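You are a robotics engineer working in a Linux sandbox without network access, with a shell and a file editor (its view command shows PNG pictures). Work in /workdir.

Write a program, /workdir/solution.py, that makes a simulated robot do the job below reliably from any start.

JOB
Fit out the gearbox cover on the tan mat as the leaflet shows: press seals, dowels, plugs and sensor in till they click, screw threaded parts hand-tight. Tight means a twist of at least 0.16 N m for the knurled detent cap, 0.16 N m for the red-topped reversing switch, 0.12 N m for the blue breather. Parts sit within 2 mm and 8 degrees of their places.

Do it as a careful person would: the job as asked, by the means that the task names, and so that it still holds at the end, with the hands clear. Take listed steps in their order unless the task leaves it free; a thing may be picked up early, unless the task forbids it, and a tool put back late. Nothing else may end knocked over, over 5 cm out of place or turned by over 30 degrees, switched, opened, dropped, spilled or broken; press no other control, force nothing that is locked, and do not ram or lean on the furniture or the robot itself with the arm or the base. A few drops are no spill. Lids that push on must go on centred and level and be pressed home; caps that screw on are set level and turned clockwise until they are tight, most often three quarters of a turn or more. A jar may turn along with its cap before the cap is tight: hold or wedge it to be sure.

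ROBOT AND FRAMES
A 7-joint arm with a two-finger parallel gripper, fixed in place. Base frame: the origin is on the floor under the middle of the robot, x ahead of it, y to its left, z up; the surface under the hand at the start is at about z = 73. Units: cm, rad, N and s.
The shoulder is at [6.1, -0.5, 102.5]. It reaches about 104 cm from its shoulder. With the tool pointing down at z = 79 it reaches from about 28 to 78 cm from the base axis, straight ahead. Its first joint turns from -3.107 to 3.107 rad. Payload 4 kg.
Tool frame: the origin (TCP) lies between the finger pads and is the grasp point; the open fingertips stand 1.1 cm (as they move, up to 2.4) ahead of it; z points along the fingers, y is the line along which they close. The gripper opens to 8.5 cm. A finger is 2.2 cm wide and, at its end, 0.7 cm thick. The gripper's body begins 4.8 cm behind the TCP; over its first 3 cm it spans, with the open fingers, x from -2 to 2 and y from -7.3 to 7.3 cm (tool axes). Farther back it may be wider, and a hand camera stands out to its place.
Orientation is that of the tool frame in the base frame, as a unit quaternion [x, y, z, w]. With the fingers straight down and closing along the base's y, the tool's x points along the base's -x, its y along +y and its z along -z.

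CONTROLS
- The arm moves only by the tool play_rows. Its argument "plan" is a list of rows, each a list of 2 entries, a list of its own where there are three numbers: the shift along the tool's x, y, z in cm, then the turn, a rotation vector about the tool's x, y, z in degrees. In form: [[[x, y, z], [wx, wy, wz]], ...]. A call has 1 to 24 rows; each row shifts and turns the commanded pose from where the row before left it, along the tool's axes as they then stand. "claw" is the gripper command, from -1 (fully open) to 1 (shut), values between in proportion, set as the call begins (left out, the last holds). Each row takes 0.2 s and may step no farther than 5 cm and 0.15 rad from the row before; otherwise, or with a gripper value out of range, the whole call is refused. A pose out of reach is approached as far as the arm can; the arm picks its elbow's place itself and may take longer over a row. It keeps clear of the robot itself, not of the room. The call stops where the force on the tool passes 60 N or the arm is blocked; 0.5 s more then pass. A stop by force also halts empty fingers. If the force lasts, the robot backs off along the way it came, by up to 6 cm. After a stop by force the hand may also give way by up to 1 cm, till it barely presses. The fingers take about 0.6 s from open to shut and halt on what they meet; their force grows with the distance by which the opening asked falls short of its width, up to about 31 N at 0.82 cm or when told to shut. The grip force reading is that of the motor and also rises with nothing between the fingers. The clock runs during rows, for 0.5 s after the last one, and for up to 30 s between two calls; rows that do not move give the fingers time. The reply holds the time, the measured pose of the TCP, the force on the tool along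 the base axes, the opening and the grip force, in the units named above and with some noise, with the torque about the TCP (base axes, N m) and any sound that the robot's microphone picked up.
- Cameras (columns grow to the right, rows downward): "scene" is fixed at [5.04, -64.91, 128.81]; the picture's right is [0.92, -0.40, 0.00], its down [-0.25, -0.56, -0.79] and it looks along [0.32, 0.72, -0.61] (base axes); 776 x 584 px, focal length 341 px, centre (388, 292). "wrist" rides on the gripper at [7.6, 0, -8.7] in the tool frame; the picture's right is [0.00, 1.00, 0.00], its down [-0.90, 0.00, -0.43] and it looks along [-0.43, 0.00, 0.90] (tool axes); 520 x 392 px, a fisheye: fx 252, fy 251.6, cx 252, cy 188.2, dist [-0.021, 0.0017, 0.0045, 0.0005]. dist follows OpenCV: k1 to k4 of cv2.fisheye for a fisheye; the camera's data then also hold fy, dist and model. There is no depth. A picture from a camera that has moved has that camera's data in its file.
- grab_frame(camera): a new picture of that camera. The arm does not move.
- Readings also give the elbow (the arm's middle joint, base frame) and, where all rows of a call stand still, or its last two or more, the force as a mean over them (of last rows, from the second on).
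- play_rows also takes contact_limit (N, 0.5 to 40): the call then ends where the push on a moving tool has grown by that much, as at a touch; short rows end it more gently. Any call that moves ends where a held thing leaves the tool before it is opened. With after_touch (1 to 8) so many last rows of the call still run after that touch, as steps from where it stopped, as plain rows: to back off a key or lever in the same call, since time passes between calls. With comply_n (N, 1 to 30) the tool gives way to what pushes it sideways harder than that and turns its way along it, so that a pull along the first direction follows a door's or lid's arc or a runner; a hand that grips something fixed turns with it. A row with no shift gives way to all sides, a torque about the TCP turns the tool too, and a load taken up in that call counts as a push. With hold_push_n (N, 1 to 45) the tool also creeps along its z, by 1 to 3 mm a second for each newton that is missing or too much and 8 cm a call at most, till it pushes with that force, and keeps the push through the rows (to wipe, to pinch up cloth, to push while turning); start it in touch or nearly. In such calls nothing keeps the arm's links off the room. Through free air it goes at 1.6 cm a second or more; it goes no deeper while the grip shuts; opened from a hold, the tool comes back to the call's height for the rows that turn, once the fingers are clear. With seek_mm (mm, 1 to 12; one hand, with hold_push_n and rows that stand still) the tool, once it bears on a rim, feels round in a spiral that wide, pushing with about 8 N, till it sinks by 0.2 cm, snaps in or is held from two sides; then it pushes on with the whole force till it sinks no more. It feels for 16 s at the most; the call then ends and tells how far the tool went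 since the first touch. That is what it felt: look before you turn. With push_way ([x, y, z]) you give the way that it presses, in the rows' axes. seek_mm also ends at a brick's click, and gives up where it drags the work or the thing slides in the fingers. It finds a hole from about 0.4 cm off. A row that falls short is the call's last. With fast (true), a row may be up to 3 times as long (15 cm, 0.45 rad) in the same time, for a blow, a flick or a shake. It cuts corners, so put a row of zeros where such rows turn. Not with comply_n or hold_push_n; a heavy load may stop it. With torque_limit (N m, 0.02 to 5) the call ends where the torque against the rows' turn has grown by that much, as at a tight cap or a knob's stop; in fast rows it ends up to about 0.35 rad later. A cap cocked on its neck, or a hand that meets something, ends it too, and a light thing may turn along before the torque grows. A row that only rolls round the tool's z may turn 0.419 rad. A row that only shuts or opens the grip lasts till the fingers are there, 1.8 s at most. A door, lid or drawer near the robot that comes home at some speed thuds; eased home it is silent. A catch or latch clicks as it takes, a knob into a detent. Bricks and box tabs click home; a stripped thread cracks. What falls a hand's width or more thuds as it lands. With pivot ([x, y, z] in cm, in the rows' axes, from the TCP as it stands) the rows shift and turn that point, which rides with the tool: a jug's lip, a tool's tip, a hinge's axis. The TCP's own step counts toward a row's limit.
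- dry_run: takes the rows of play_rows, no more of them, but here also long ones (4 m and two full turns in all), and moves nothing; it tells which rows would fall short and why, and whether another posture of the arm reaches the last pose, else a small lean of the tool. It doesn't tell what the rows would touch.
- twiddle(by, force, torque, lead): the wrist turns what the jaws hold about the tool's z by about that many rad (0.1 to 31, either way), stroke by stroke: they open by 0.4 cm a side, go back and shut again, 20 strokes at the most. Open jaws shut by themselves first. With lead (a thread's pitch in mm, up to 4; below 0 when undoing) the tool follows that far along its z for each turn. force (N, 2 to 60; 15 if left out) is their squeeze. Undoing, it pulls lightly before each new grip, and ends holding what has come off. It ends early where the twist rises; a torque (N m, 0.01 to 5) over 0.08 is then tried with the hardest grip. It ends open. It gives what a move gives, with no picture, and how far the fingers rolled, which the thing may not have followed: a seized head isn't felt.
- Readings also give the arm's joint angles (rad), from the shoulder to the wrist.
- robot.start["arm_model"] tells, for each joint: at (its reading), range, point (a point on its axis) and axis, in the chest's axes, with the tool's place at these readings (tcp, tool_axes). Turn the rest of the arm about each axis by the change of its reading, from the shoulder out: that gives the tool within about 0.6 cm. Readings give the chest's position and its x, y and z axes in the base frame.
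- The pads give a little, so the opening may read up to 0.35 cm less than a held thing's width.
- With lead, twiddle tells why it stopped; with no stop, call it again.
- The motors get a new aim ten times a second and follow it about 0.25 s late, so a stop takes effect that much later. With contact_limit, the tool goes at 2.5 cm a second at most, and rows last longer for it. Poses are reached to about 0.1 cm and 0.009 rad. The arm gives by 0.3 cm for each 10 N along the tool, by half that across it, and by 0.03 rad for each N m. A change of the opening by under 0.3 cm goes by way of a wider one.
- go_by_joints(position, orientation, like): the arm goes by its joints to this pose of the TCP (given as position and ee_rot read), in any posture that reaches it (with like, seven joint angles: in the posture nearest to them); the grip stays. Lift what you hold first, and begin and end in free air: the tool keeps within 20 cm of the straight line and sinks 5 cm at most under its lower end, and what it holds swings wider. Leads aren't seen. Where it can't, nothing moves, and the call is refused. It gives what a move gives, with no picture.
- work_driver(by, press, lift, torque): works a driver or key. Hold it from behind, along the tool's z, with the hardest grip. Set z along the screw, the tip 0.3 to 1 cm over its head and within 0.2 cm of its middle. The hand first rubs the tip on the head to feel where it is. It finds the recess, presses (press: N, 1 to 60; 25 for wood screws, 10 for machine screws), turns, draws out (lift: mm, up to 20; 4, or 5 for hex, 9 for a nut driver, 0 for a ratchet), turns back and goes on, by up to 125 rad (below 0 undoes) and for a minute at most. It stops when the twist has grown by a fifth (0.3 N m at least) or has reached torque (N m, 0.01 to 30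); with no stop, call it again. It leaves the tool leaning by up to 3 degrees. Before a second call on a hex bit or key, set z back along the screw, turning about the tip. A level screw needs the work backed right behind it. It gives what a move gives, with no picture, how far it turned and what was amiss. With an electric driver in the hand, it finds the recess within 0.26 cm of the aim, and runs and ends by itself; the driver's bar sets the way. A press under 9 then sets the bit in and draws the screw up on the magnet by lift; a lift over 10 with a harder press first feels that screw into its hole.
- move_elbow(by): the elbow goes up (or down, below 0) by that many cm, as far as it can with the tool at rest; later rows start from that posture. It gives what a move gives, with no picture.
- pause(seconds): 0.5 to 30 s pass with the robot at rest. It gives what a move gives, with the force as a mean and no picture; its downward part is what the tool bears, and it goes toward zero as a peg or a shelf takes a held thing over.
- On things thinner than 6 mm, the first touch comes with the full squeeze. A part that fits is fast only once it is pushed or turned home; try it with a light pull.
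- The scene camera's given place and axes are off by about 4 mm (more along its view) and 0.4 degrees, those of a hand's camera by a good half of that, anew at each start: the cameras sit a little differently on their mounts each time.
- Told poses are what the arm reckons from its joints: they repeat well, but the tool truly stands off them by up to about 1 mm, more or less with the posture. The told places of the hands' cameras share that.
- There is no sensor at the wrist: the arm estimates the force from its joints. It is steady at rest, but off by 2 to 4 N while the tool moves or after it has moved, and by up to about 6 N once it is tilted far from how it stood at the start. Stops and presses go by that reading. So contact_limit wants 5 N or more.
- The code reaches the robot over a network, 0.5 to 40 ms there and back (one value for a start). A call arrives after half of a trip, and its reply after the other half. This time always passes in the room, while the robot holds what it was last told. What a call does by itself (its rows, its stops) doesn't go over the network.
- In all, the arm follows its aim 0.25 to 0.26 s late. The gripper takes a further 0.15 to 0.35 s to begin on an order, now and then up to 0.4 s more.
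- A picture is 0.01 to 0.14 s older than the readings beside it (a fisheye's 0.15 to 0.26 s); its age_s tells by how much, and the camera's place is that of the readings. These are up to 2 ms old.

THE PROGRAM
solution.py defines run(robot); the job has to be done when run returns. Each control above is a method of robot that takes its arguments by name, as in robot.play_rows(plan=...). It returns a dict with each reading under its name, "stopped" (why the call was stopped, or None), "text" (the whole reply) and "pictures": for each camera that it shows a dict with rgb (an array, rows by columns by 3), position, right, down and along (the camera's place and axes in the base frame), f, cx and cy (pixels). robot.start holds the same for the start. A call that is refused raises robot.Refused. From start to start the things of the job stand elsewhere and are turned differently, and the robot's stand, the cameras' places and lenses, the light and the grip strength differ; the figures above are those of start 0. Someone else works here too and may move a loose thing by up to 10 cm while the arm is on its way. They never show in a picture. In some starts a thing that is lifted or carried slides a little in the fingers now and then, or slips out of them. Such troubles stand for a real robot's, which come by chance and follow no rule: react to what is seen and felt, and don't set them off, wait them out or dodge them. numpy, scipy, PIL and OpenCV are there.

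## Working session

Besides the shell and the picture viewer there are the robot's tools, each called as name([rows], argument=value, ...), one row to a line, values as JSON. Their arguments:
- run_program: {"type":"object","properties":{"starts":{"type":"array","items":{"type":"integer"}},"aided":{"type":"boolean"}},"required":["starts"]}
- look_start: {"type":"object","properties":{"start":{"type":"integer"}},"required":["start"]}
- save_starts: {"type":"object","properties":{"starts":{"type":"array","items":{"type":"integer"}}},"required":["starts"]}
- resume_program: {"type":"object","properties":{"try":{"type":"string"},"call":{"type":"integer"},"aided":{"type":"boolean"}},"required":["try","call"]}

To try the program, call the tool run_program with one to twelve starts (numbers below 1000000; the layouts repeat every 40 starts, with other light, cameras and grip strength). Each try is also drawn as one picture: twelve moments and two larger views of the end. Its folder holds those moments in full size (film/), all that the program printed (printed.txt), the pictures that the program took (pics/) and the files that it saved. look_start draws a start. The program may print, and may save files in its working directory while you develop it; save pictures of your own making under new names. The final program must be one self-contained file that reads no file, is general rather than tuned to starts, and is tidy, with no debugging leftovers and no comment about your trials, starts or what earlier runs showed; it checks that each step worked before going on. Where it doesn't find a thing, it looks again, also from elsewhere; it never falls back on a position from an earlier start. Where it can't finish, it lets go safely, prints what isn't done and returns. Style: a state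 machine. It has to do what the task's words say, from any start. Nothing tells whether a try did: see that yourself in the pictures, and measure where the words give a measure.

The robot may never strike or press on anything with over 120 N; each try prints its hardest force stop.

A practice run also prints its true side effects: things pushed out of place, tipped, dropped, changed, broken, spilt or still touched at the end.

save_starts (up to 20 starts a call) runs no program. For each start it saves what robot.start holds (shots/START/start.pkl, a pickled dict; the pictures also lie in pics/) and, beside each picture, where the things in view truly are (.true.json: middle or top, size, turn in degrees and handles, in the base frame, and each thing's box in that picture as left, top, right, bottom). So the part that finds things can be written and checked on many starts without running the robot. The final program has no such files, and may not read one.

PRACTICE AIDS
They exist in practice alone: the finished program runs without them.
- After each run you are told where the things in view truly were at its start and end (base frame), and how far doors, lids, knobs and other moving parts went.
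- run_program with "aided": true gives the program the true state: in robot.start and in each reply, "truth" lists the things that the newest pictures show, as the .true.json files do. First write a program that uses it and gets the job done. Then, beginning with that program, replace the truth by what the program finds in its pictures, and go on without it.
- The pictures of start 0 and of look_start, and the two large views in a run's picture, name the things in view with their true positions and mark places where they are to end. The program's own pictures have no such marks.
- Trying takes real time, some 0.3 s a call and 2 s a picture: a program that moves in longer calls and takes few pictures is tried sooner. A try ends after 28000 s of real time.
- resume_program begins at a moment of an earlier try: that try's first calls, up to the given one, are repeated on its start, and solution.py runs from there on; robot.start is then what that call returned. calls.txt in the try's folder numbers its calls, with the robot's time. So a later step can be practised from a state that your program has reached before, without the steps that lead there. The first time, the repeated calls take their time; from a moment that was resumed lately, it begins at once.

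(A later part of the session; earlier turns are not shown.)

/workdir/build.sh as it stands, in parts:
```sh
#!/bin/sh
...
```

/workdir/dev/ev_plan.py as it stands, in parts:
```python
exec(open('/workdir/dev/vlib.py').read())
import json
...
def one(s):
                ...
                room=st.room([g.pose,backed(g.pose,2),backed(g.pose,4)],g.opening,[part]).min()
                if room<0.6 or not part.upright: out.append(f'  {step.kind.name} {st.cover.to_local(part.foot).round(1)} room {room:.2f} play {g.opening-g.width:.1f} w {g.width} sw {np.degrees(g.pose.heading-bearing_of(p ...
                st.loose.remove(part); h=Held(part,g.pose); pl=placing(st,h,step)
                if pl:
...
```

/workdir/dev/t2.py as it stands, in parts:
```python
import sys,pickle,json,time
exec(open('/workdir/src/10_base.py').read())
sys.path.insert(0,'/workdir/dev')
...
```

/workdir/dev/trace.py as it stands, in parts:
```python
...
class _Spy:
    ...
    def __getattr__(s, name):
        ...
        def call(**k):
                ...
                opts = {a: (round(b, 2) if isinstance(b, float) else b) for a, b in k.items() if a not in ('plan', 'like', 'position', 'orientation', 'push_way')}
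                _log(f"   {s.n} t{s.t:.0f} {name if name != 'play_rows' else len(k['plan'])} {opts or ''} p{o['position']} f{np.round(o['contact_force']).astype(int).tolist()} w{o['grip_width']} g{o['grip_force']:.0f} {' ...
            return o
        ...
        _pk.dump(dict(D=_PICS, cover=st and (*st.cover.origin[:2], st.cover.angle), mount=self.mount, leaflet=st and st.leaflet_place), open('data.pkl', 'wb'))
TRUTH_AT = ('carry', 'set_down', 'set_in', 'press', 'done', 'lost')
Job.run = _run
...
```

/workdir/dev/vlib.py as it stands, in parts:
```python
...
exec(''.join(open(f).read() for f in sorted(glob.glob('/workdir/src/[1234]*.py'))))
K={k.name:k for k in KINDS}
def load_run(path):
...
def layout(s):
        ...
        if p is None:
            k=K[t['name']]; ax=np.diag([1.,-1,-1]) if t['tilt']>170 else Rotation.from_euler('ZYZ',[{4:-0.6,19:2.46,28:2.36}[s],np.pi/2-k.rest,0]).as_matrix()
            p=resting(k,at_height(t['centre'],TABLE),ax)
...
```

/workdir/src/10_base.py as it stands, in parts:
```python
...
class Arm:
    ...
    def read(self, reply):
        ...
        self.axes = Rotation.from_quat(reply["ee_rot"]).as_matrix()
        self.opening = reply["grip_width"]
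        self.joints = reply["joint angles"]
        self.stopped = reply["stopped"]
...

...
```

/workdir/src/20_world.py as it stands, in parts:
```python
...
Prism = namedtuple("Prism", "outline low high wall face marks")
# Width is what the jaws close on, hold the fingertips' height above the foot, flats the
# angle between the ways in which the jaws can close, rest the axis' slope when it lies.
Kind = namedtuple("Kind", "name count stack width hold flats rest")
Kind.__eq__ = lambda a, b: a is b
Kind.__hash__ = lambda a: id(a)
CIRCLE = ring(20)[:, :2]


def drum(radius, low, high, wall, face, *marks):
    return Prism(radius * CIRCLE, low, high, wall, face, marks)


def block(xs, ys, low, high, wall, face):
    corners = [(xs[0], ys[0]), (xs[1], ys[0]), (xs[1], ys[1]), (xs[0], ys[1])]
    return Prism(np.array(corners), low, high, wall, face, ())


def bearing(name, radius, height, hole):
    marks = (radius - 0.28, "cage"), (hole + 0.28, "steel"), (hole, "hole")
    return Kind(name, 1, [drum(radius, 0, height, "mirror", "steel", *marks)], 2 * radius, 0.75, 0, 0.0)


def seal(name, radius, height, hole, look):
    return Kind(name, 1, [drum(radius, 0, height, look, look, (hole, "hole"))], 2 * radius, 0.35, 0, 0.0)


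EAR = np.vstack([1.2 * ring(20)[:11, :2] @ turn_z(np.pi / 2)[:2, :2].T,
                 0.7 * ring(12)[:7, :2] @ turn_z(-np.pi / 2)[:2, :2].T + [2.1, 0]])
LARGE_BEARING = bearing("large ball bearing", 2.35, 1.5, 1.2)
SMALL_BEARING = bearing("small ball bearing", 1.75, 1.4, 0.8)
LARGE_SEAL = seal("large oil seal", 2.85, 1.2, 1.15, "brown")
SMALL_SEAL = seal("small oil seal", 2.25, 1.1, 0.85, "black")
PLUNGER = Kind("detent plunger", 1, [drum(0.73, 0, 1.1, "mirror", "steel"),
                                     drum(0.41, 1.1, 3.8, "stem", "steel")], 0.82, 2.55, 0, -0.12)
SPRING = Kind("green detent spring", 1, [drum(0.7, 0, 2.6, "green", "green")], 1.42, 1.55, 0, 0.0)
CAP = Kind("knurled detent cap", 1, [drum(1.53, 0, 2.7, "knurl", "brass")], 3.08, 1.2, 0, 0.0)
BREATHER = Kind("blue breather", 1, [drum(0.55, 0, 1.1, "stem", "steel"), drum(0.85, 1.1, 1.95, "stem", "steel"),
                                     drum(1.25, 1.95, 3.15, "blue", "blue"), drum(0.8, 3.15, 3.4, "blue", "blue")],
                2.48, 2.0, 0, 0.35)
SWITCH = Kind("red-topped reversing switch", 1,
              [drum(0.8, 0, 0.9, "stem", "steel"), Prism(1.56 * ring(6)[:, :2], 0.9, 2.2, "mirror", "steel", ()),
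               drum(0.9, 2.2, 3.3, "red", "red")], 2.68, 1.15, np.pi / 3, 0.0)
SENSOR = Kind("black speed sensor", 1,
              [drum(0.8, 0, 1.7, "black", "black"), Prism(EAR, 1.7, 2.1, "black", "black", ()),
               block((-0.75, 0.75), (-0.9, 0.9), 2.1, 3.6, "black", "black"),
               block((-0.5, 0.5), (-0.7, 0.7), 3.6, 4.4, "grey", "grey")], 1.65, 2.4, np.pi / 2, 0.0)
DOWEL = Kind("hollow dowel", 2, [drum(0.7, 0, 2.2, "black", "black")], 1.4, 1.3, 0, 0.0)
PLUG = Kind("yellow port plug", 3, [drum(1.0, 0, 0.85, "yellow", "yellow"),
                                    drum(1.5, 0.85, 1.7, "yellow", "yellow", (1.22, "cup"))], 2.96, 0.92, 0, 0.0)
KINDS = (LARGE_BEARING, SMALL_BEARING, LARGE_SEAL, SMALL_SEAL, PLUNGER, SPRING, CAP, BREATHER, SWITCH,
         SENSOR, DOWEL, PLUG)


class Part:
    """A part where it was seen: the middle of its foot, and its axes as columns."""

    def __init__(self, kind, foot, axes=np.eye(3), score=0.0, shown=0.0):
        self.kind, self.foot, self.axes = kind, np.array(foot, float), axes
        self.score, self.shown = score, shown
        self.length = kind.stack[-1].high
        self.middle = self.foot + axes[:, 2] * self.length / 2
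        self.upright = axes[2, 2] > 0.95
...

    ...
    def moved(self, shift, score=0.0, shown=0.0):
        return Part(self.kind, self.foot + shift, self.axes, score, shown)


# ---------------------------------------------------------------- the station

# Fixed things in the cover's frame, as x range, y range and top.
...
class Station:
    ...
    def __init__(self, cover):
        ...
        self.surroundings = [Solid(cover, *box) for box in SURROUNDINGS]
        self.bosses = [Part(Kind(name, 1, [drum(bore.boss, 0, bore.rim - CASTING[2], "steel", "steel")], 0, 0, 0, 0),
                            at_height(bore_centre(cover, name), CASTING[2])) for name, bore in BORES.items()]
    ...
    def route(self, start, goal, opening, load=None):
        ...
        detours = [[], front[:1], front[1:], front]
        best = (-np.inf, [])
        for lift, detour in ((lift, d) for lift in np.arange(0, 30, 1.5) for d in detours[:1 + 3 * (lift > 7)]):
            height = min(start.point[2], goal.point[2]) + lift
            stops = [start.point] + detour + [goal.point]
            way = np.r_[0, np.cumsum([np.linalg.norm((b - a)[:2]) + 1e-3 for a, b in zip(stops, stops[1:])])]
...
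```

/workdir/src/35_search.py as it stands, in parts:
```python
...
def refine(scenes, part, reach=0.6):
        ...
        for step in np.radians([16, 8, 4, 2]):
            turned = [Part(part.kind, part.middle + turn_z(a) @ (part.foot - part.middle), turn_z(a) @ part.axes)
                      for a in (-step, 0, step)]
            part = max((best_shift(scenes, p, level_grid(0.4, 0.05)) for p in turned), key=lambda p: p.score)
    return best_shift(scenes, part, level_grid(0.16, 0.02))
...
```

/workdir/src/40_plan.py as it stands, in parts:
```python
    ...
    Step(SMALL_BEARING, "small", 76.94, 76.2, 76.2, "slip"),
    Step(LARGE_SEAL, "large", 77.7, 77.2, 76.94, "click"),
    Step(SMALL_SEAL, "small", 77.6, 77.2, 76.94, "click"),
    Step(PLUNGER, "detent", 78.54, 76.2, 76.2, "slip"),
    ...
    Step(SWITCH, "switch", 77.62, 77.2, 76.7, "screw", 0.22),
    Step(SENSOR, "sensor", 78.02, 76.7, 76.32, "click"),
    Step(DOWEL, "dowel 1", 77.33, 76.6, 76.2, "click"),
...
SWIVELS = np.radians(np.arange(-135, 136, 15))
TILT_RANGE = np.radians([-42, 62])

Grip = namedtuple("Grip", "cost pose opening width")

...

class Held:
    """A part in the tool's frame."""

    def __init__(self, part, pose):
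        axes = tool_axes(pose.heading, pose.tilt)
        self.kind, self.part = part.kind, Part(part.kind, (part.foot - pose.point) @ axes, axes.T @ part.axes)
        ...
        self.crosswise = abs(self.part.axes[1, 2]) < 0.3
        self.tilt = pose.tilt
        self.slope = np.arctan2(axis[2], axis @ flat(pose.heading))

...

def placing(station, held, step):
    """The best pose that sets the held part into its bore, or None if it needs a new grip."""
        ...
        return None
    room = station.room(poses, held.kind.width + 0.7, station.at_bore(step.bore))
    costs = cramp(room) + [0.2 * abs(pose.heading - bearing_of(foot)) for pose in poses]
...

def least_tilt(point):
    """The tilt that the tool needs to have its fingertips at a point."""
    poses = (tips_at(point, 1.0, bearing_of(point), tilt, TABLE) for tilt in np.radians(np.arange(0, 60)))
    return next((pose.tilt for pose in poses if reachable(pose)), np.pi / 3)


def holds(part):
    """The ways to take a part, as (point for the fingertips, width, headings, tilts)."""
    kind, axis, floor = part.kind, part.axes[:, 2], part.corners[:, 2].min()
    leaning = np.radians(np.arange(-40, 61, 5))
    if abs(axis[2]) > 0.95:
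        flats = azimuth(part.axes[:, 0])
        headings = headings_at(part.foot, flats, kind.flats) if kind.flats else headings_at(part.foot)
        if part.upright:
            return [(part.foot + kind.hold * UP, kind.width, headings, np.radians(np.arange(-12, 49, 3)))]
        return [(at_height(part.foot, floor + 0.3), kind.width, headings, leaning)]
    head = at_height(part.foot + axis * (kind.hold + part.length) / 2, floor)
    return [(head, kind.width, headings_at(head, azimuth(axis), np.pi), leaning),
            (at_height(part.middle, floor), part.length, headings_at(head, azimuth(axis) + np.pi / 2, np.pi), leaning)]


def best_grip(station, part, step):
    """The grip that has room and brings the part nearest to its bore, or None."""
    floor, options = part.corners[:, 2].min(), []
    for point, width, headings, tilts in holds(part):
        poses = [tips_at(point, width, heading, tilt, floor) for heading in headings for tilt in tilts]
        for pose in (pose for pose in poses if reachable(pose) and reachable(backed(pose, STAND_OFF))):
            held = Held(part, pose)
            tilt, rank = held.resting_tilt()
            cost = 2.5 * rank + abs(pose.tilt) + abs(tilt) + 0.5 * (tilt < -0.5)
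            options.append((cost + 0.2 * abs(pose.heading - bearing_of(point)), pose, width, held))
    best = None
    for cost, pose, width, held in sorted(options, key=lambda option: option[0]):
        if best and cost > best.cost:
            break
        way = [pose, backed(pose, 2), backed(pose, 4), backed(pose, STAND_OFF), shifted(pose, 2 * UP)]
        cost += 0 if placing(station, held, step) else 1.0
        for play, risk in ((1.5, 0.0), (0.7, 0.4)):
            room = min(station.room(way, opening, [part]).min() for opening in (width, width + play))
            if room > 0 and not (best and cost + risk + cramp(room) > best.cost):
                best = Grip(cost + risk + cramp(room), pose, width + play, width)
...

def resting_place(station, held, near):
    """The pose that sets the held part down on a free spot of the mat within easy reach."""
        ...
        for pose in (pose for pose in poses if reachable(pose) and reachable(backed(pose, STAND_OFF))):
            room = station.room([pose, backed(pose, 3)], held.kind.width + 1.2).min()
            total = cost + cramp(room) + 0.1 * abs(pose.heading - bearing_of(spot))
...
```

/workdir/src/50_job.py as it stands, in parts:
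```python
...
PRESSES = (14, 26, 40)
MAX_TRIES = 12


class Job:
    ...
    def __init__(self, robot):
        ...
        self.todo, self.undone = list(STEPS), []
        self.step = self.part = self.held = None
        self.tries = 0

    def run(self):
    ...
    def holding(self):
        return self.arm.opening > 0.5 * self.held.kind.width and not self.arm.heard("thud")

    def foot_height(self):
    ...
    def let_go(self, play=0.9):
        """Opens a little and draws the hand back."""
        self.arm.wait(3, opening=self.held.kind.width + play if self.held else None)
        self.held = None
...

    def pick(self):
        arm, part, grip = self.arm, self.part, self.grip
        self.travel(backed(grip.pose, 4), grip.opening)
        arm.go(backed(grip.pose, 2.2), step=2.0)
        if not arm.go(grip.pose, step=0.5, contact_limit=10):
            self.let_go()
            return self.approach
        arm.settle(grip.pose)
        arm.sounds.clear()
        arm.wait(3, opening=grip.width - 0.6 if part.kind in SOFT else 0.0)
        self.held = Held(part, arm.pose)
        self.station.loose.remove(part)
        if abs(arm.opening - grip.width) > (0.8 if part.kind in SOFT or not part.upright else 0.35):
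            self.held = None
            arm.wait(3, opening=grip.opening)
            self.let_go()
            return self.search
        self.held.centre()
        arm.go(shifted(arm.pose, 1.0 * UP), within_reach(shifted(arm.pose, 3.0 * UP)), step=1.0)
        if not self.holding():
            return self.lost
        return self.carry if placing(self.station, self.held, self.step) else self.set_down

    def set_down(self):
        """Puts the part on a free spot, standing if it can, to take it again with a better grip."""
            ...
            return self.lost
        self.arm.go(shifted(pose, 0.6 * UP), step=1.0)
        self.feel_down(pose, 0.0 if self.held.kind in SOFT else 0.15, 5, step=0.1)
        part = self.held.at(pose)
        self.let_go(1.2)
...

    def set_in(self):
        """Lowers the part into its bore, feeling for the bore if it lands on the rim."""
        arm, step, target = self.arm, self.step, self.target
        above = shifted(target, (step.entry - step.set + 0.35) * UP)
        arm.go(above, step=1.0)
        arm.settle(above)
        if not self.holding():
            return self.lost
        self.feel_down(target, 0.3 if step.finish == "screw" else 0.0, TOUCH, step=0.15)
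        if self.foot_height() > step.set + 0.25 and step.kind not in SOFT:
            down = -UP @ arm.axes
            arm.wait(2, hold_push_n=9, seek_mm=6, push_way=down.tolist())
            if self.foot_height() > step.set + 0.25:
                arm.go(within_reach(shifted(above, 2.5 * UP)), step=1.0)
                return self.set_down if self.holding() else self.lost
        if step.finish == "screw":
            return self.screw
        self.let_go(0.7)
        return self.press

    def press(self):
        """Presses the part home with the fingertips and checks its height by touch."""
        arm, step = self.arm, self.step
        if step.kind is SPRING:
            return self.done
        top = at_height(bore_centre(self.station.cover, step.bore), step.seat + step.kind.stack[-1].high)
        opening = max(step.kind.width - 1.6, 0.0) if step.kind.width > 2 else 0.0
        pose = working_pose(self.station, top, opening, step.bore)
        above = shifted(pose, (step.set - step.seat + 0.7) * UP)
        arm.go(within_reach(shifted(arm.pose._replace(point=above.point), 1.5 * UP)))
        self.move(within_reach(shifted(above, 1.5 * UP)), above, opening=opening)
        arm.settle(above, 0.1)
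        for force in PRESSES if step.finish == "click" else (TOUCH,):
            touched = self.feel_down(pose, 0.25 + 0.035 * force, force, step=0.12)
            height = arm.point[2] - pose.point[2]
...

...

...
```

View /tmp/a.png

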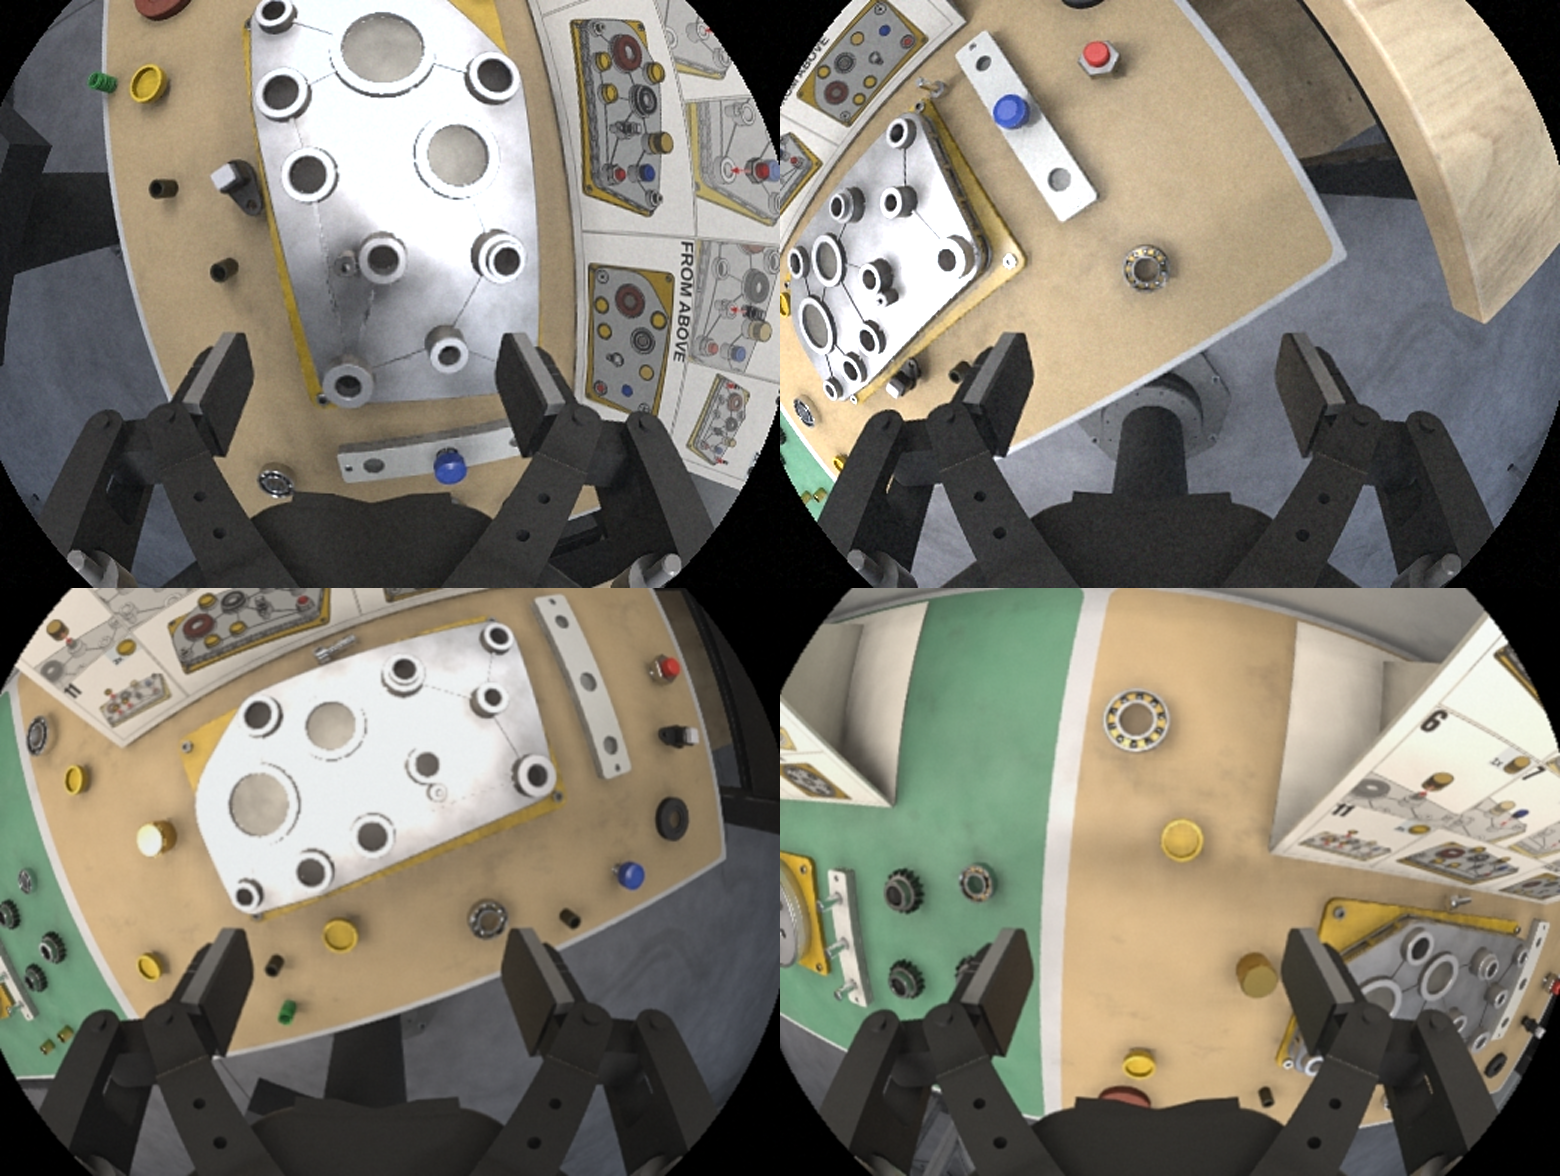

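```bash
cd /workdir
python - <<'E'
import re
p='/workdir/src/40_plan.py'; s=open(p).read()
a=s.index('def placing('); b=s.index('def resting_place(')
s=s[:a]+'''def least_tilt(point):
    """The tilt that the tool needs to have its fingertips at a point."""
    poses = (tips_at(point, 1.0, bearing_of(point), tilt, TABLE) for tilt in np.radians(np.arange(0, 60)))
    return next((pose.tilt for pose in poses if reachable(pose)), np.pi / 3)


def needed_tilt(station, step):
    """The tilt that the tool needs to bring a part over its bore."""
    return least_tilt(at_height(bore_centre(station.cover, step.bore), step.entry + 0.6 + step.kind.hold))


def placing(station, held, step):
    """The best pose that sets the held part into its bore, or None if it needs a new grip."""
    tilt = held.tilt_for(np.pi / 2)
    if not held.crosswise or abs(tilt) > needed_tilt(station, step) + (0.04 if step.finish == "screw" else 0.15):
        return None
    foot = at_height(bore_centre(station.cover, step.bore), step.set)
    headings = headings_at(foot)
    if held.kind is SENSOR:
        ear = azimuth(held.at(Pose(foot, 0.0, tilt)).axes[:, 0])
        headings = headings_at(foot, station.cover.angle + np.pi - ear)
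    poses = [held.pose_for(foot, heading, tilt) for heading in headings]
    poses = [pose for pose in poses if reachable(pose) and reachable(shifted(pose, (step.entry - step.set) * UP))]
    if not poses:
        return None
    room = station.room(poses, held.kind.width + 0.7, station.at_bore(step.bore))
    costs = cramp(room) + [0.2 * abs(pose.heading - bearing_of(foot)) for pose in poses]
    return poses[costs.argmin()] if room[costs.argmin()] > 0.1 else None


def holds(part):
    """The ways to take a part, as (point for the fingertips, width, heading, skew).

    Jaws that are skew to the part's flats or length turn it as they close.
    """
    kind, axis, floor = part.kind, part.axes[:, 2], part.corners[:, 2].min()
    if abs(axis[2]) > 0.95:
        point = part.foot + kind.hold * UP if part.upright else at_height(part.foot, floor + 0.3)
        ways = [(point, kind.width, azimuth(part.axes[:, 0]), kind.flats)]
    else:
        head = at_height(part.foot + axis * (kind.hold + part.length) / 2, floor)
        ways = [(head, kind.width, azimuth(axis), np.pi),
                (at_height(part.middle, floor), part.length, azimuth(axis) + np.pi / 2, np.pi)]
    for point, width, angle, spacing in ways:
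        for skew in SKEWS if spacing else [0.0]:
            for heading in headings_at(point, angle + skew, spacing) if spacing else headings_at(point):
                yield point, width, heading, skew


def best_grip(station, part, step):
    """The grip that has room and brings the part nearest to its bore, or None."""
    floor, options = part.corners[:, 2].min(), []
    tilts = np.r_[needed_tilt(station, step), UPRIGHT_TILTS] if part.upright else LEANING_TILTS
    for point, width, heading, skew in holds(part):
        taken = part.turned(skew, point)
        for pose in (tips_at(point, width, heading, tilt, floor) for tilt in tilts):
            if reachable(pose) and reachable(backed(pose, STAND_OFF)):
                tilt, rank = Held(taken, pose).resting_tilt()
                cost = (2.5 * rank + abs(pose.tilt) + abs(tilt) + 0.5 * (tilt < -0.5) + 3 * abs(skew)
                        + 0.2 * abs(heading - bearing_of(point)))
                options.append(Grip(cost, pose, width + 2.2 * abs(skew), width, taken))
    best = None
    for grip in sorted(options, key=lambda grip: grip.cost):
        if best and grip.cost > best.cost:
            break
        way = [backed(grip.pose, distance) for distance in (0, 2, 4, STAND_OFF)] + [shifted(grip.pose, 2 * UP)]
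        shut = station.room(way, grip.width, [part]).min()
        if shut <= 0:
            continue
        regrip = 0.0 if placing(station, Held(grip.part, grip.pose), step) else 1.0
        for play, risk in ((1.5, 0.0), (0.7, 0.4)):
            room = min(shut, station.room(way, grip.opening + play, [part]).min())
            cost = grip.cost + regrip + risk + cramp(room)
            if room > 0 and not (best and cost > best.cost):
                best = grip._replace(cost=cost, opening=grip.opening + play)
    return best


'''+s[b:]
s=s.replace('''TILT_RANGE = np.radians([-42, 62])

Grip = namedtuple("Grip", "cost pose opening width")''','''SKEWS = np.radians([0, -10, 10, -20, 20])
UPRIGHT_TILTS = np.radians(np.r_[-12:18:3, 18:71:4])
LEANING_TILTS = np.radians(np.arange(-40, 61, 5))
TILT_RANGE = np.radians([-42, 62])

# The width is what the jaws close on; the part is given as it will be once they have.
Grip = namedtuple("Grip", "cost pose opening width part")''')
s=s.replace('''        for pose in (pose for pose in poses if reachable(pose) and reachable(backed(pose, STAND_OFF))):
            room = station.room([pose, backed(pose, 3)]''','''        poses = [shifted(pose, max(TABLE + 0.17 - lowest_tip(pose, held.width), 0) * UP) for pose in poses]
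        for pose in (pose for pose in poses if reachable(pose) and reachable(backed(pose, STAND_OFF))):
            room = station.room([pose, backed(pose, 3)]''').replace('held.kind.width + 1.2','held.width + 1.2')
s=s.replace('''class Held:
    """A part in the tool's frame."""

    def __init__(self, part, pose):
''','''def lowest_tip(pose, opening):
    return pose.point[2] - fingertip(opening) * np.cos(pose.tilt) - 1.1 * abs(np.sin(pose.tilt))


class Held:
    """A part in the tool's frame."""

    def __init__(self, part, pose, width):
''').replace('''        self.tilt = pose.tilt
''','''        self.tilt, self.width = pose.tilt, width
''').replace('Held(taken, pose)','Held(taken, pose, width)').replace('Held(grip.part, grip.pose)','Held(grip.part, grip.pose, grip.width)').replace('held.kind.width + 0.7','held.width + 0.7')
open(p,'w').write(s)
p='/workdir/src/20_world.py'; s=open(p).read()
s=s.replace('''        return Part(self.kind, self.foot + shift, self.axes, score, shown)
''','''        return Part(self.kind, self.foot + shift, self.axes, score, shown)

    def turned(self, angle, pivot):
        return Part(self.kind, pivot + turn_z(angle) @ (self.foot - pivot), turn_z(angle) @ self.axes)
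''')
s=s.replace('''Kind = namedtuple("Kind", "name count stack width hold flats rest")
Kind.__eq__ = lambda a, b: a is b
Kind.__hash__ = lambda a: id(a)
CIRCLE = ring(20)[:, :2]

''','''@@KIND''')
s=s.replace('''# Width is what the jaws close on, hold the fingertips' height above the foot, flats the
# angle between the ways in which the jaws can close, rest the axis' slope when it lies.
@@KIND''','''CIRCLE = ring(20)[:, :2]


class Kind:
    """A kind of part.

    Width is what the jaws close on, hold the fingertips' height above the foot, flats the
    angle between the ways in which the jaws can close, rest the slope of its axis when it lies.
    """

    def __init__(self, name, stack, width=0.0, hold=0.0, flats=0.0, rest=0.0):
        self.name, self.stack, self.length = name, stack, stack[-1].high
        self.width, self.hold, self.flats, self.rest = width, hold, flats, rest

''')
a=s.index('def bearing(name'); b=s.index('class Part:')
s=s[:a]+'''def bearing(name, radius, height, hole):
    marks = (radius - 0.28, "cage"), (hole + 0.28, "steel"), (hole, "hole")
    return Kind(name, [drum(radius, 0, height, "mirror", "steel", *marks)], 2 * radius, 0.75)


def seal(name, radius, height, hole, look):
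    return Kind(name, [drum(radius, 0, height, look, look, (hole, "hole"))], 2 * radius, 0.5)


EAR = np.vstack([1.2 * ring(20)[:11] @ turn_z(np.pi / 2).T,
                 0.7 * ring(12)[:7] @ turn_z(-np.pi / 2).T + [2.1, 0, 0]])[:, :2]
LARGE_BEARING = bearing("large ball bearing", 2.35, 1.5, 1.2)
SMALL_BEARING = bearing("small ball bearing", 1.75, 1.4, 0.8)
LARGE_SEAL = seal("large oil seal", 2.85, 1.2, 1.15, "brown")
SMALL_SEAL = seal("small oil seal", 2.25, 1.1, 0.85, "black")
PLUNGER = Kind("detent plunger",
               [drum(0.73, 0, 1.1, "mirror", "steel"), drum(0.41, 1.1, 3.8, "stem", "steel")],
               0.82, 2.55, rest=-0.12)
SPRING = Kind("green detent spring", [drum(0.7, 0, 2.6, "green", "green")], 1.42, 1.55)
CAP = Kind("knurled detent cap", [drum(1.53, 0, 2.7, "knurl", "brass")], 3.08, 1.2)
BREATHER = Kind("blue breather",
                [drum(0.55, 0, 1.1, "stem", "steel"), drum(0.85, 1.1, 1.95, "stem", "steel"),
                 drum(1.25, 1.95, 3.15, "blue", "blue"), drum(0.8, 3.15, 3.4, "blue", "blue")],
                2.48, 2.0, rest=0.35)
SWITCH = Kind("red-topped reversing switch",
              [drum(0.8, 0, 0.9, "stem", "steel"),
               Prism(1.56 * ring(6)[:, :2], 0.9, 2.2, "mirror", "steel", ()),
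               drum(0.9, 2.2, 3.3, "red", "red")],
              2.68, 1.15, flats=np.pi / 3)
SENSOR = Kind("black speed sensor",
              [drum(0.8, 0, 1.7, "black", "black"), Prism(EAR, 1.7, 2.1, "black", "black", ()),
               block((-0.75, 0.75), (-0.9, 0.9), 2.1, 3.6, "black", "black"),
               block((-0.5, 0.5), (-0.7, 0.7), 3.6, 4.4, "grey", "grey")],
              1.65, 2.4, flats=np.pi / 2)
DOWEL = Kind("hollow dowel", [drum(0.7, 0, 2.2, "black", "black")], 1.4, 1.3)
PLUG = Kind("yellow port plug",
            [drum(1.0, 0, 0.85, "yellow", "yellow"), drum(1.5, 0.85, 1.7, "yellow", "yellow", (1.22, "cup"))],
            2.96, 0.92)


'''+s[b:]
s=s.replace('''        self.length = kind.stack[-1].high
        self.middle = self.foot + axes[:, 2] * self.length / 2''','''        self.middle = self.foot + axes[:, 2] * kind.length / 2''')
s=s.replace('''Part(Kind(name, 1, [drum(bore.boss, 0, bore.rim - CASTING[2], "steel", "steel")], 0, 0, 0, 0),''','''Part(Kind(name, [drum(bore.boss, 0, bore.rim - CASTING[2], "steel", "steel")]),''')
open(p,'w').write(s)
p='/workdir/src/40_plan.py'; s=open(p).read()
s=s.replace('part.length','kind.length'); open(p,'w').write(s)
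p='/workdir/src/35_search.py'; s=open(p).read()
s=s.replace('kind.stack[-1].high','kind.length').replace('''            turned = [Part(part.kind, part.middle + turn_z(a) @ (part.foot - part.middle), turn_z(a) @ part.axes)
                      for a in (-step, 0, step)]
''','''            turned = [part.turned(angle, part.middle) for angle in (-step, 0, step)]
''')
open(p,'w').write(s)
p='/workdir/dev/vlib.py'; s=open(p).read()
s=s.replace('K={k.name:k for k in KINDS}','K={t.kind.name:t.kind for t in STEPS}; KINDS=list(K.values())').replace('{4:-0.6,19','{4:-0.6,19'); open(p,'w').write(s)
p='/workdir/dev/ev_plan.py'; s=open(p).read()
s=s.replace('h=Held(part,g.pose)','h=Held(g.part,g.pose,g.width)').replace("tilt {np.degrees(g.pose.tilt):.0f}')","tilt {np.degrees(g.pose.tilt):.0f} skew {np.degrees(wrap(azimuth(g.part.axes[:,1])-azimuth(part.axes[:,1]))):.0f}')")
open(p,'w').write(s)
E
grep -n "KINDS\|\.count\|\.length" src/*.py | cut -c1-150; export OMP_NUM_THREADS=1; time python dev/ev_plan.py 4 9 13 18 19 22 24 28 30 33 37 39 2>&1 | cut -c1-200; grep -h "odd" runs/008_start4/*.txt | head -3; python - <<'E'
import json
for s in (4,37,39):
  for cam in ('scene','wrist'):
    t=json.load(open(f'/workdir/shots/{s}/pics/000_{cam}.true.json')); t=t if isinstance(t,list) else t['things']
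    for x in t:
        if ('plunger' in x['name'] and s==4) or 'leaflet' in x['name']: print(s,cam,{k:v for k,v in x.items() if k!='box'})
E
```

```text
src/20_world.py:19:        self.name, self.stack, self.length = name, stack, stack[-1].high
src/20_world.py:78:        self.middle = self.foot + axes[:, 2] * kind.length / 2
src/35_search.py:18:    if kind.width > 2 * kind.length:
src/40_plan.py:145:        head = at_height(part.foot + axis * (kind.hold + kind.length) / 2, floor)
src/40_plan.py:147:                (at_height(part.middle, floor), kind.length, azimuth(axis) + np.pi / 2, np.pi)]
4: regrasps 3 4s
  detent plunger [10.   0.9 73.9] room 0.32 play 1.9 w 3.8 sw 18 tilt 20 skew -10
  rest detent plunger [ 1.8 33.3 73.9] room 0.28 tilt 20 axis [ 0.66 -0.74 -0.12]
  detent plunger [ 1.8 33.3 73.9] room 1.12 play 1.5 w 0.82 sw -107 tilt -35 skew 0
  rest detent plunger [ 1.6 32.9 73. ] room 2.80 tilt 62 axis [0. 0. 1.]
9: regrasps 3 9s
13: regrasps 2 7s
  red-topped reversing switch [-9.9 -9.1 73. ] room 0.39 play 1.9 w 2.68 sw 37 tilt 0 skew 10
  place hollow dowel dowel 2 room 1.61 tilt 18
18: regrasps 3 8s
  black speed sensor [-9.8 -6.9 73. ] room 0.60 play 2.3 w 1.65 sw 51 tilt 58 skew -20
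19: regrasps 3 6s
  blue breather [ -2.9 -18.8  73.5] room 0.15 play 1.9 w 2.48 sw 125 tilt -15 skew -10
  rest blue breather [-17.5 -26.1  73. ] room 2.43 tilt 55 axis [-0. -0.  1.]
22: regrasps 3 7s
  blue breather [-14.9  -8.1  76.4] room 1.08 play 1.5 w 2.48 sw 0 tilt -30 skew 0
  rest blue breather [-17.6 -11.1  74.6] room 1.31 tilt 60 axis [ 0.73 -0.68 -0.  ]
  blue breather [-17.6 -11.2  73.5] room 1.80 play 1.5 w 2.48 sw -46 tilt -10 skew 0
  rest blue breather [-17.5 -11.3  73. ] room 2.58 tilt 60 axis [ 0. -0.  1.]
  hollow dowel [ -0.2 -16.2  73. ] room 0.58 play 1.5 w 1.4 sw -60 tilt -3 skew 0
24: regrasps 2 6s
28: regrasps 1 3s
  blue breather [  1.  -18.9  73.5] room 0.28 play 1.5 w 2.48 sw 120 tilt -15 skew 0
  rest blue breather [-10.1 -29.   73. ] room 2.11 tilt 55 axis [-0. -0.  1.]
30: regrasps 2 8s
33: regrasps 4 7s
  red-topped reversing switch [ -3.4 -15.8  73. ] room 0.26 play 1.9 w 2.68 sw -69 tilt 0 skew -10
37: regrasps 2 5s
  NO GRIP large ball bearing [16.7 23.9 73. ]
39: regrasps 2 4s
  blue breather [ 13.7 -23.4  73. ] room 0.05 play 0.7 w 2.48 sw 45 tilt 70 skew 0
4 scene {'name': 'detent plunger', 'centre': [66.1, 29.4, 73.6], 'size': [1.5, 1.5, 3.8], 'yaw': -121.0, 'tilt': 97, 'foot_top_z': [72.4, 74.9]}
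4 wrist {'name': 'detent plunger', 'centre': [66.1, 29.4, 73.6], 'size': [1.5, 1.5, 3.8], 'yaw': -121.0, 'tilt': 97, 'foot_top_z': [72.4, 74.9]}
real	0m37.576s
user	1m12.850s
sys	0m0.134s
```

```bash
cd /workdir && python - <<'E'
p='/workdir/src/10_base.py'; s=open(p).read()
s=s.replace('''        self.opening = reply["grip_width"]
''','''        self.opening, self.squeeze = reply["grip_width"], reply["grip_force"]
''')
open(p,'w').write(s)

p='/workdir/src/20_world.py'; s=open(p).read()
s=s.replace('''        best = (-np.inf, [])
        for lift, detour in ((lift, d) for lift in np.arange(0, 30, 1.5) for d in detours[:1 + 3 * (lift > 7)]):
            height = min(start.point[2], goal.point[2]) + lift
''','''        lowest = min(start.point[2], goal.point[2])
        if np.linalg.norm((goal.point - start.point)[:2]) > 8:
            hanging = hand_points(opening)[0] if load is None else load
            drop = max(pose.point[2] - in_base([pose], hanging)[..., 2].min() for pose in (start, goal))
            lowest = max(lowest, TABLE + 5 + drop)
        best = (-np.inf, [])
        for lift, detour in ((lift, d) for lift in np.arange(0, 30, 1.5) for d in detours[:1 + 3 * (lift > 7)]):
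            height = lowest + lift
''')
open(p,'w').write(s)

p='/workdir/src/40_plan.py'; s=open(p).read()
s=s.replace('Step(SENSOR, "sensor", 78.02, 76.7, 76.32, "click")','Step(SENSOR, "sensor", 78.02, 76.7, 76.41, "click")')
s=s.replace('"large", 77.7, 77.2, 76.94','"large", 77.7, 77.15, 76.94').replace('"small", 77.6, 77.2, 76.94','"small", 77.6, 77.1, 76.94')
open(p,'w').write(s)

p='/workdir/src/50_job.py'; s=open(p).read()
s=s.replace('''        self.step = self.part = self.held = None
        self.tries = 0
''','''        self.step = self.part = self.grip = self.held = self.target = self.released = None
        self.tries = self.refusals = 0
''')
s=s.replace('''        return self.arm.opening > 0.5 * self.held.kind.width and not self.arm.heard("thud")
''','''        arm, held = self.arm, self.held
        return arm.squeeze > 0.7 if held.kind in SOFT else arm.opening > 0.5 * held.width

    def close_on(self, kind, width):
        """Shuts the jaws, only lightly on rubber."""
        self.arm.wait(3, opening=width - 0.6 if kind in SOFT else 0.0)
''')
s=s.replace("opening=self.held.kind.width + play if self.held else None","opening=self.held.width + play if self.held else None")
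a=s.index('    def pick(self):'); b=s.index('    def set_down(self):')
s=s[:a]+'''    def pick(self):
        arm, part, grip = self.arm, self.part, self.grip
        self.travel(backed(grip.pose, 4), grip.opening)
        arm.go(backed(grip.pose, 2.2), step=2.0)
        if not arm.go(grip.pose, step=0.5, contact_limit=10):
            self.let_go()
            return self.approach
        arm.settle(grip.pose)
        arm.sounds.clear()
        self.close_on(part.kind, grip.width)
        self.held = Held(grip.part, arm.pose, grip.width)
        self.station.loose.remove(part)
        slack = 1.0 if part.kind in SOFT or not part.upright else 0.35
        if not self.holding() or abs(arm.opening - grip.width) > slack:
            self.let_go(grip.opening - grip.width)
            return self.search
        self.held.centre()
        arm.go(shifted(arm.pose, 1.0 * UP), within_reach(shifted(arm.pose, 3.0 * UP)), step=1.0)
        if not self.holding():
            return self.lost
        return self.carry if placing(self.station, self.held, self.step) else self.set_down

'''+s[b:]
s=s.replace('''        self.arm.go(shifted(pose, 0.6 * UP), step=1.0)
        self.feel_down(pose, 0.0 if self.held.kind in SOFT else 0.15, 5, step=0.1)
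''','''        if self.arm.go(shifted(pose, 0.6 * UP), step=0.5, contact_limit=8):
            self.feel_down(pose, 0.0 if self.held.kind in SOFT else 0.15, 5, step=0.1)
''')
a=s.index('    def set_in(self):'); b=s.index('    def done(self):')
s=s[:a]+'''    def set_in(self):
        """Lowers the part into its bore, feeling for the bore if it lands on the rim."""
        arm, step, target = self.arm, self.step, self.target
        above = shifted(target, (step.entry - step.set + 0.35) * UP)
        if arm.go(above, step=0.5, contact_limit=8):
            arm.settle(above)
        if not self.holding():
            return self.lost
        if step.kind in SOFT:
            circling = [shifted(target, 0.18 * flat(k * np.pi / 4) + 0.45 * max(1 - k / 8, 0) * UP) for k in range(17)]
            arm.go(*circling, target, step=0.14)
        else:
            self.feel_down(target, 0.3 if step.finish == "screw" else 0.0, TOUCH, step=0.15)
            if not self.entered():
                arm.wait(2, hold_push_n=9, seek_mm=6, push_way=(-UP @ arm.axes).tolist())
            if not self.entered():
                return self.take_out
        if step.finish == "screw":
            return self.screw
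        self.released = arm.pose, self.held
        self.let_go(0.7)
        return self.press

    def entered(self):
        step = self.step
        deep_enough = max(step.set + 0.25, BORES[step.bore].rim - 0.35)
        return self.arm.heard("snap") or self.foot_height() < deep_enough

    def press(self):
        """Presses the part home with the fingertips and checks its height by touch."""
        arm, step = self.arm, self.step
        height = max([step.seat + step.kind.length] + [part.post[3] for part in self.station.at_bore(step.bore)])
        top = at_height(bore_centre(self.station.cover, step.bore), height)
        opening = step.kind.width - 1.6 if step.kind.width > 2 else 0.0
        pose = working_pose(self.station, top, opening, step.bore)
        above = shifted(pose, (step.set - step.seat + 0.8) * UP)
        self.move(within_reach(shifted(above, 1.5 * UP)), opening=opening)
        if arm.go(above, step=0.5, contact_limit=8):
            arm.settle(above, 0.1)
        for force in PRESSES if step.finish == "click" else (TOUCH,):
            self.feel_down(pose, 0.35 + 0.035 * force, force, step=0.12)
            excess = arm.point[2] - pose.point[2]
            clicked = step.finish != "click" or arm.heard("snap")
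            arm.go(shifted(pose, (max(excess, 0) + 0.3) * UP))
            if clicked or not -0.25 < excess < step.entry - step.seat - 0.15:
                break
        self.move(within_reach(backed(above, 3)))
        if clicked and (abs(excess) < 0.25 or step.finish == "click"):
            return self.done
        return self.search if excess < -0.25 else self.retake

    def screw(self):
        """Turns the part in till it is tight, which it must have sunk for."""
        arm, start = self.arm, self.arm.pose
        for _ in range(3):
            arm.read(self.robot.twiddle(by=24.0, lead=THREAD_LEAD, torque=self.step.twist))
            if arm.stopped:
                break
        if "torque asked" in (arm.stopped or "") and start.point[2] - arm.point[2] > 0.3:
            self.held = None
            self.let_go()
            return self.done
        arm.read(self.robot.twiddle(by=-24.0, lead=-THREAD_LEAD))
        self.close_on(self.held.kind, self.held.width)
        return self.take_out

    def retake(self):
        """Grips a part that does not sit right where the hand left it."""
        pose, held = self.released
        self.travel(within_reach(backed(pose, 3)), held.width + 1.0)
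        self.arm.go(pose, step=0.4, contact_limit=8)
        self.close_on(held.kind, held.width)
        self.held = held
        return self.take_out

    def take_out(self):
        """Lifts a part that did not go in, to take it anew from the mat."""
        rise = self.step.entry + 2.5 - self.foot_height()
        self.arm.go(within_reach(shifted(self.arm.pose, rise * UP)), step=0.4, contact_limit=20)
        if not self.holding():
            return self.lost
        if self.arm.stopped:
            self.let_go()
            return self.give_up("it is stuck in its bore")
        return self.set_down

'''+s[b:]
s=s.replace('''        print("refused", refusal)
        return None
''','''        self.refusals += 1
        if self.refusals > 5 or not self.step:
            print(f"The robot refused a call: {refusal}")
            return self.finish if self.refusals < 8 else None
        return self.set_down if self.held else self.approach
''').replace("MAX_TRIES = 12\n","MAX_TRIES = 12\nTHREAD_LEAD = 1.5\n")
open(p,'w').write(s)
p='/workdir/dev/trace.py'; s=open(p).read()
s=s.replace("g{o['grip_force']:.0f}","g{o['grip_force']:.1f}").replace("TRUTH_AT = ('carry', 'set_down', 'set_in', 'press', 'done', 'lost')","TRUTH_AT = ('carry', 'set_down', 'set_in', 'press', 'done', 'lost', 'retake', 'take_out')")
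s=s.replace("' | '.join(extra)[:170]}","' | '.join(extra).replace('the force on the tool changed by as much as was asked; the commanded pose now lies on the row', 'TOUCH#').split('#')[0][:170]}")
open(p,'w').write(s)
E
./build.sh dev/trace.py && python -c "import ast;ast.parse(open('/workdir/solution.py').read())" && python -m pyflakes solution.py 2>/dev/null | head
```

```text
1555 solution.py
```

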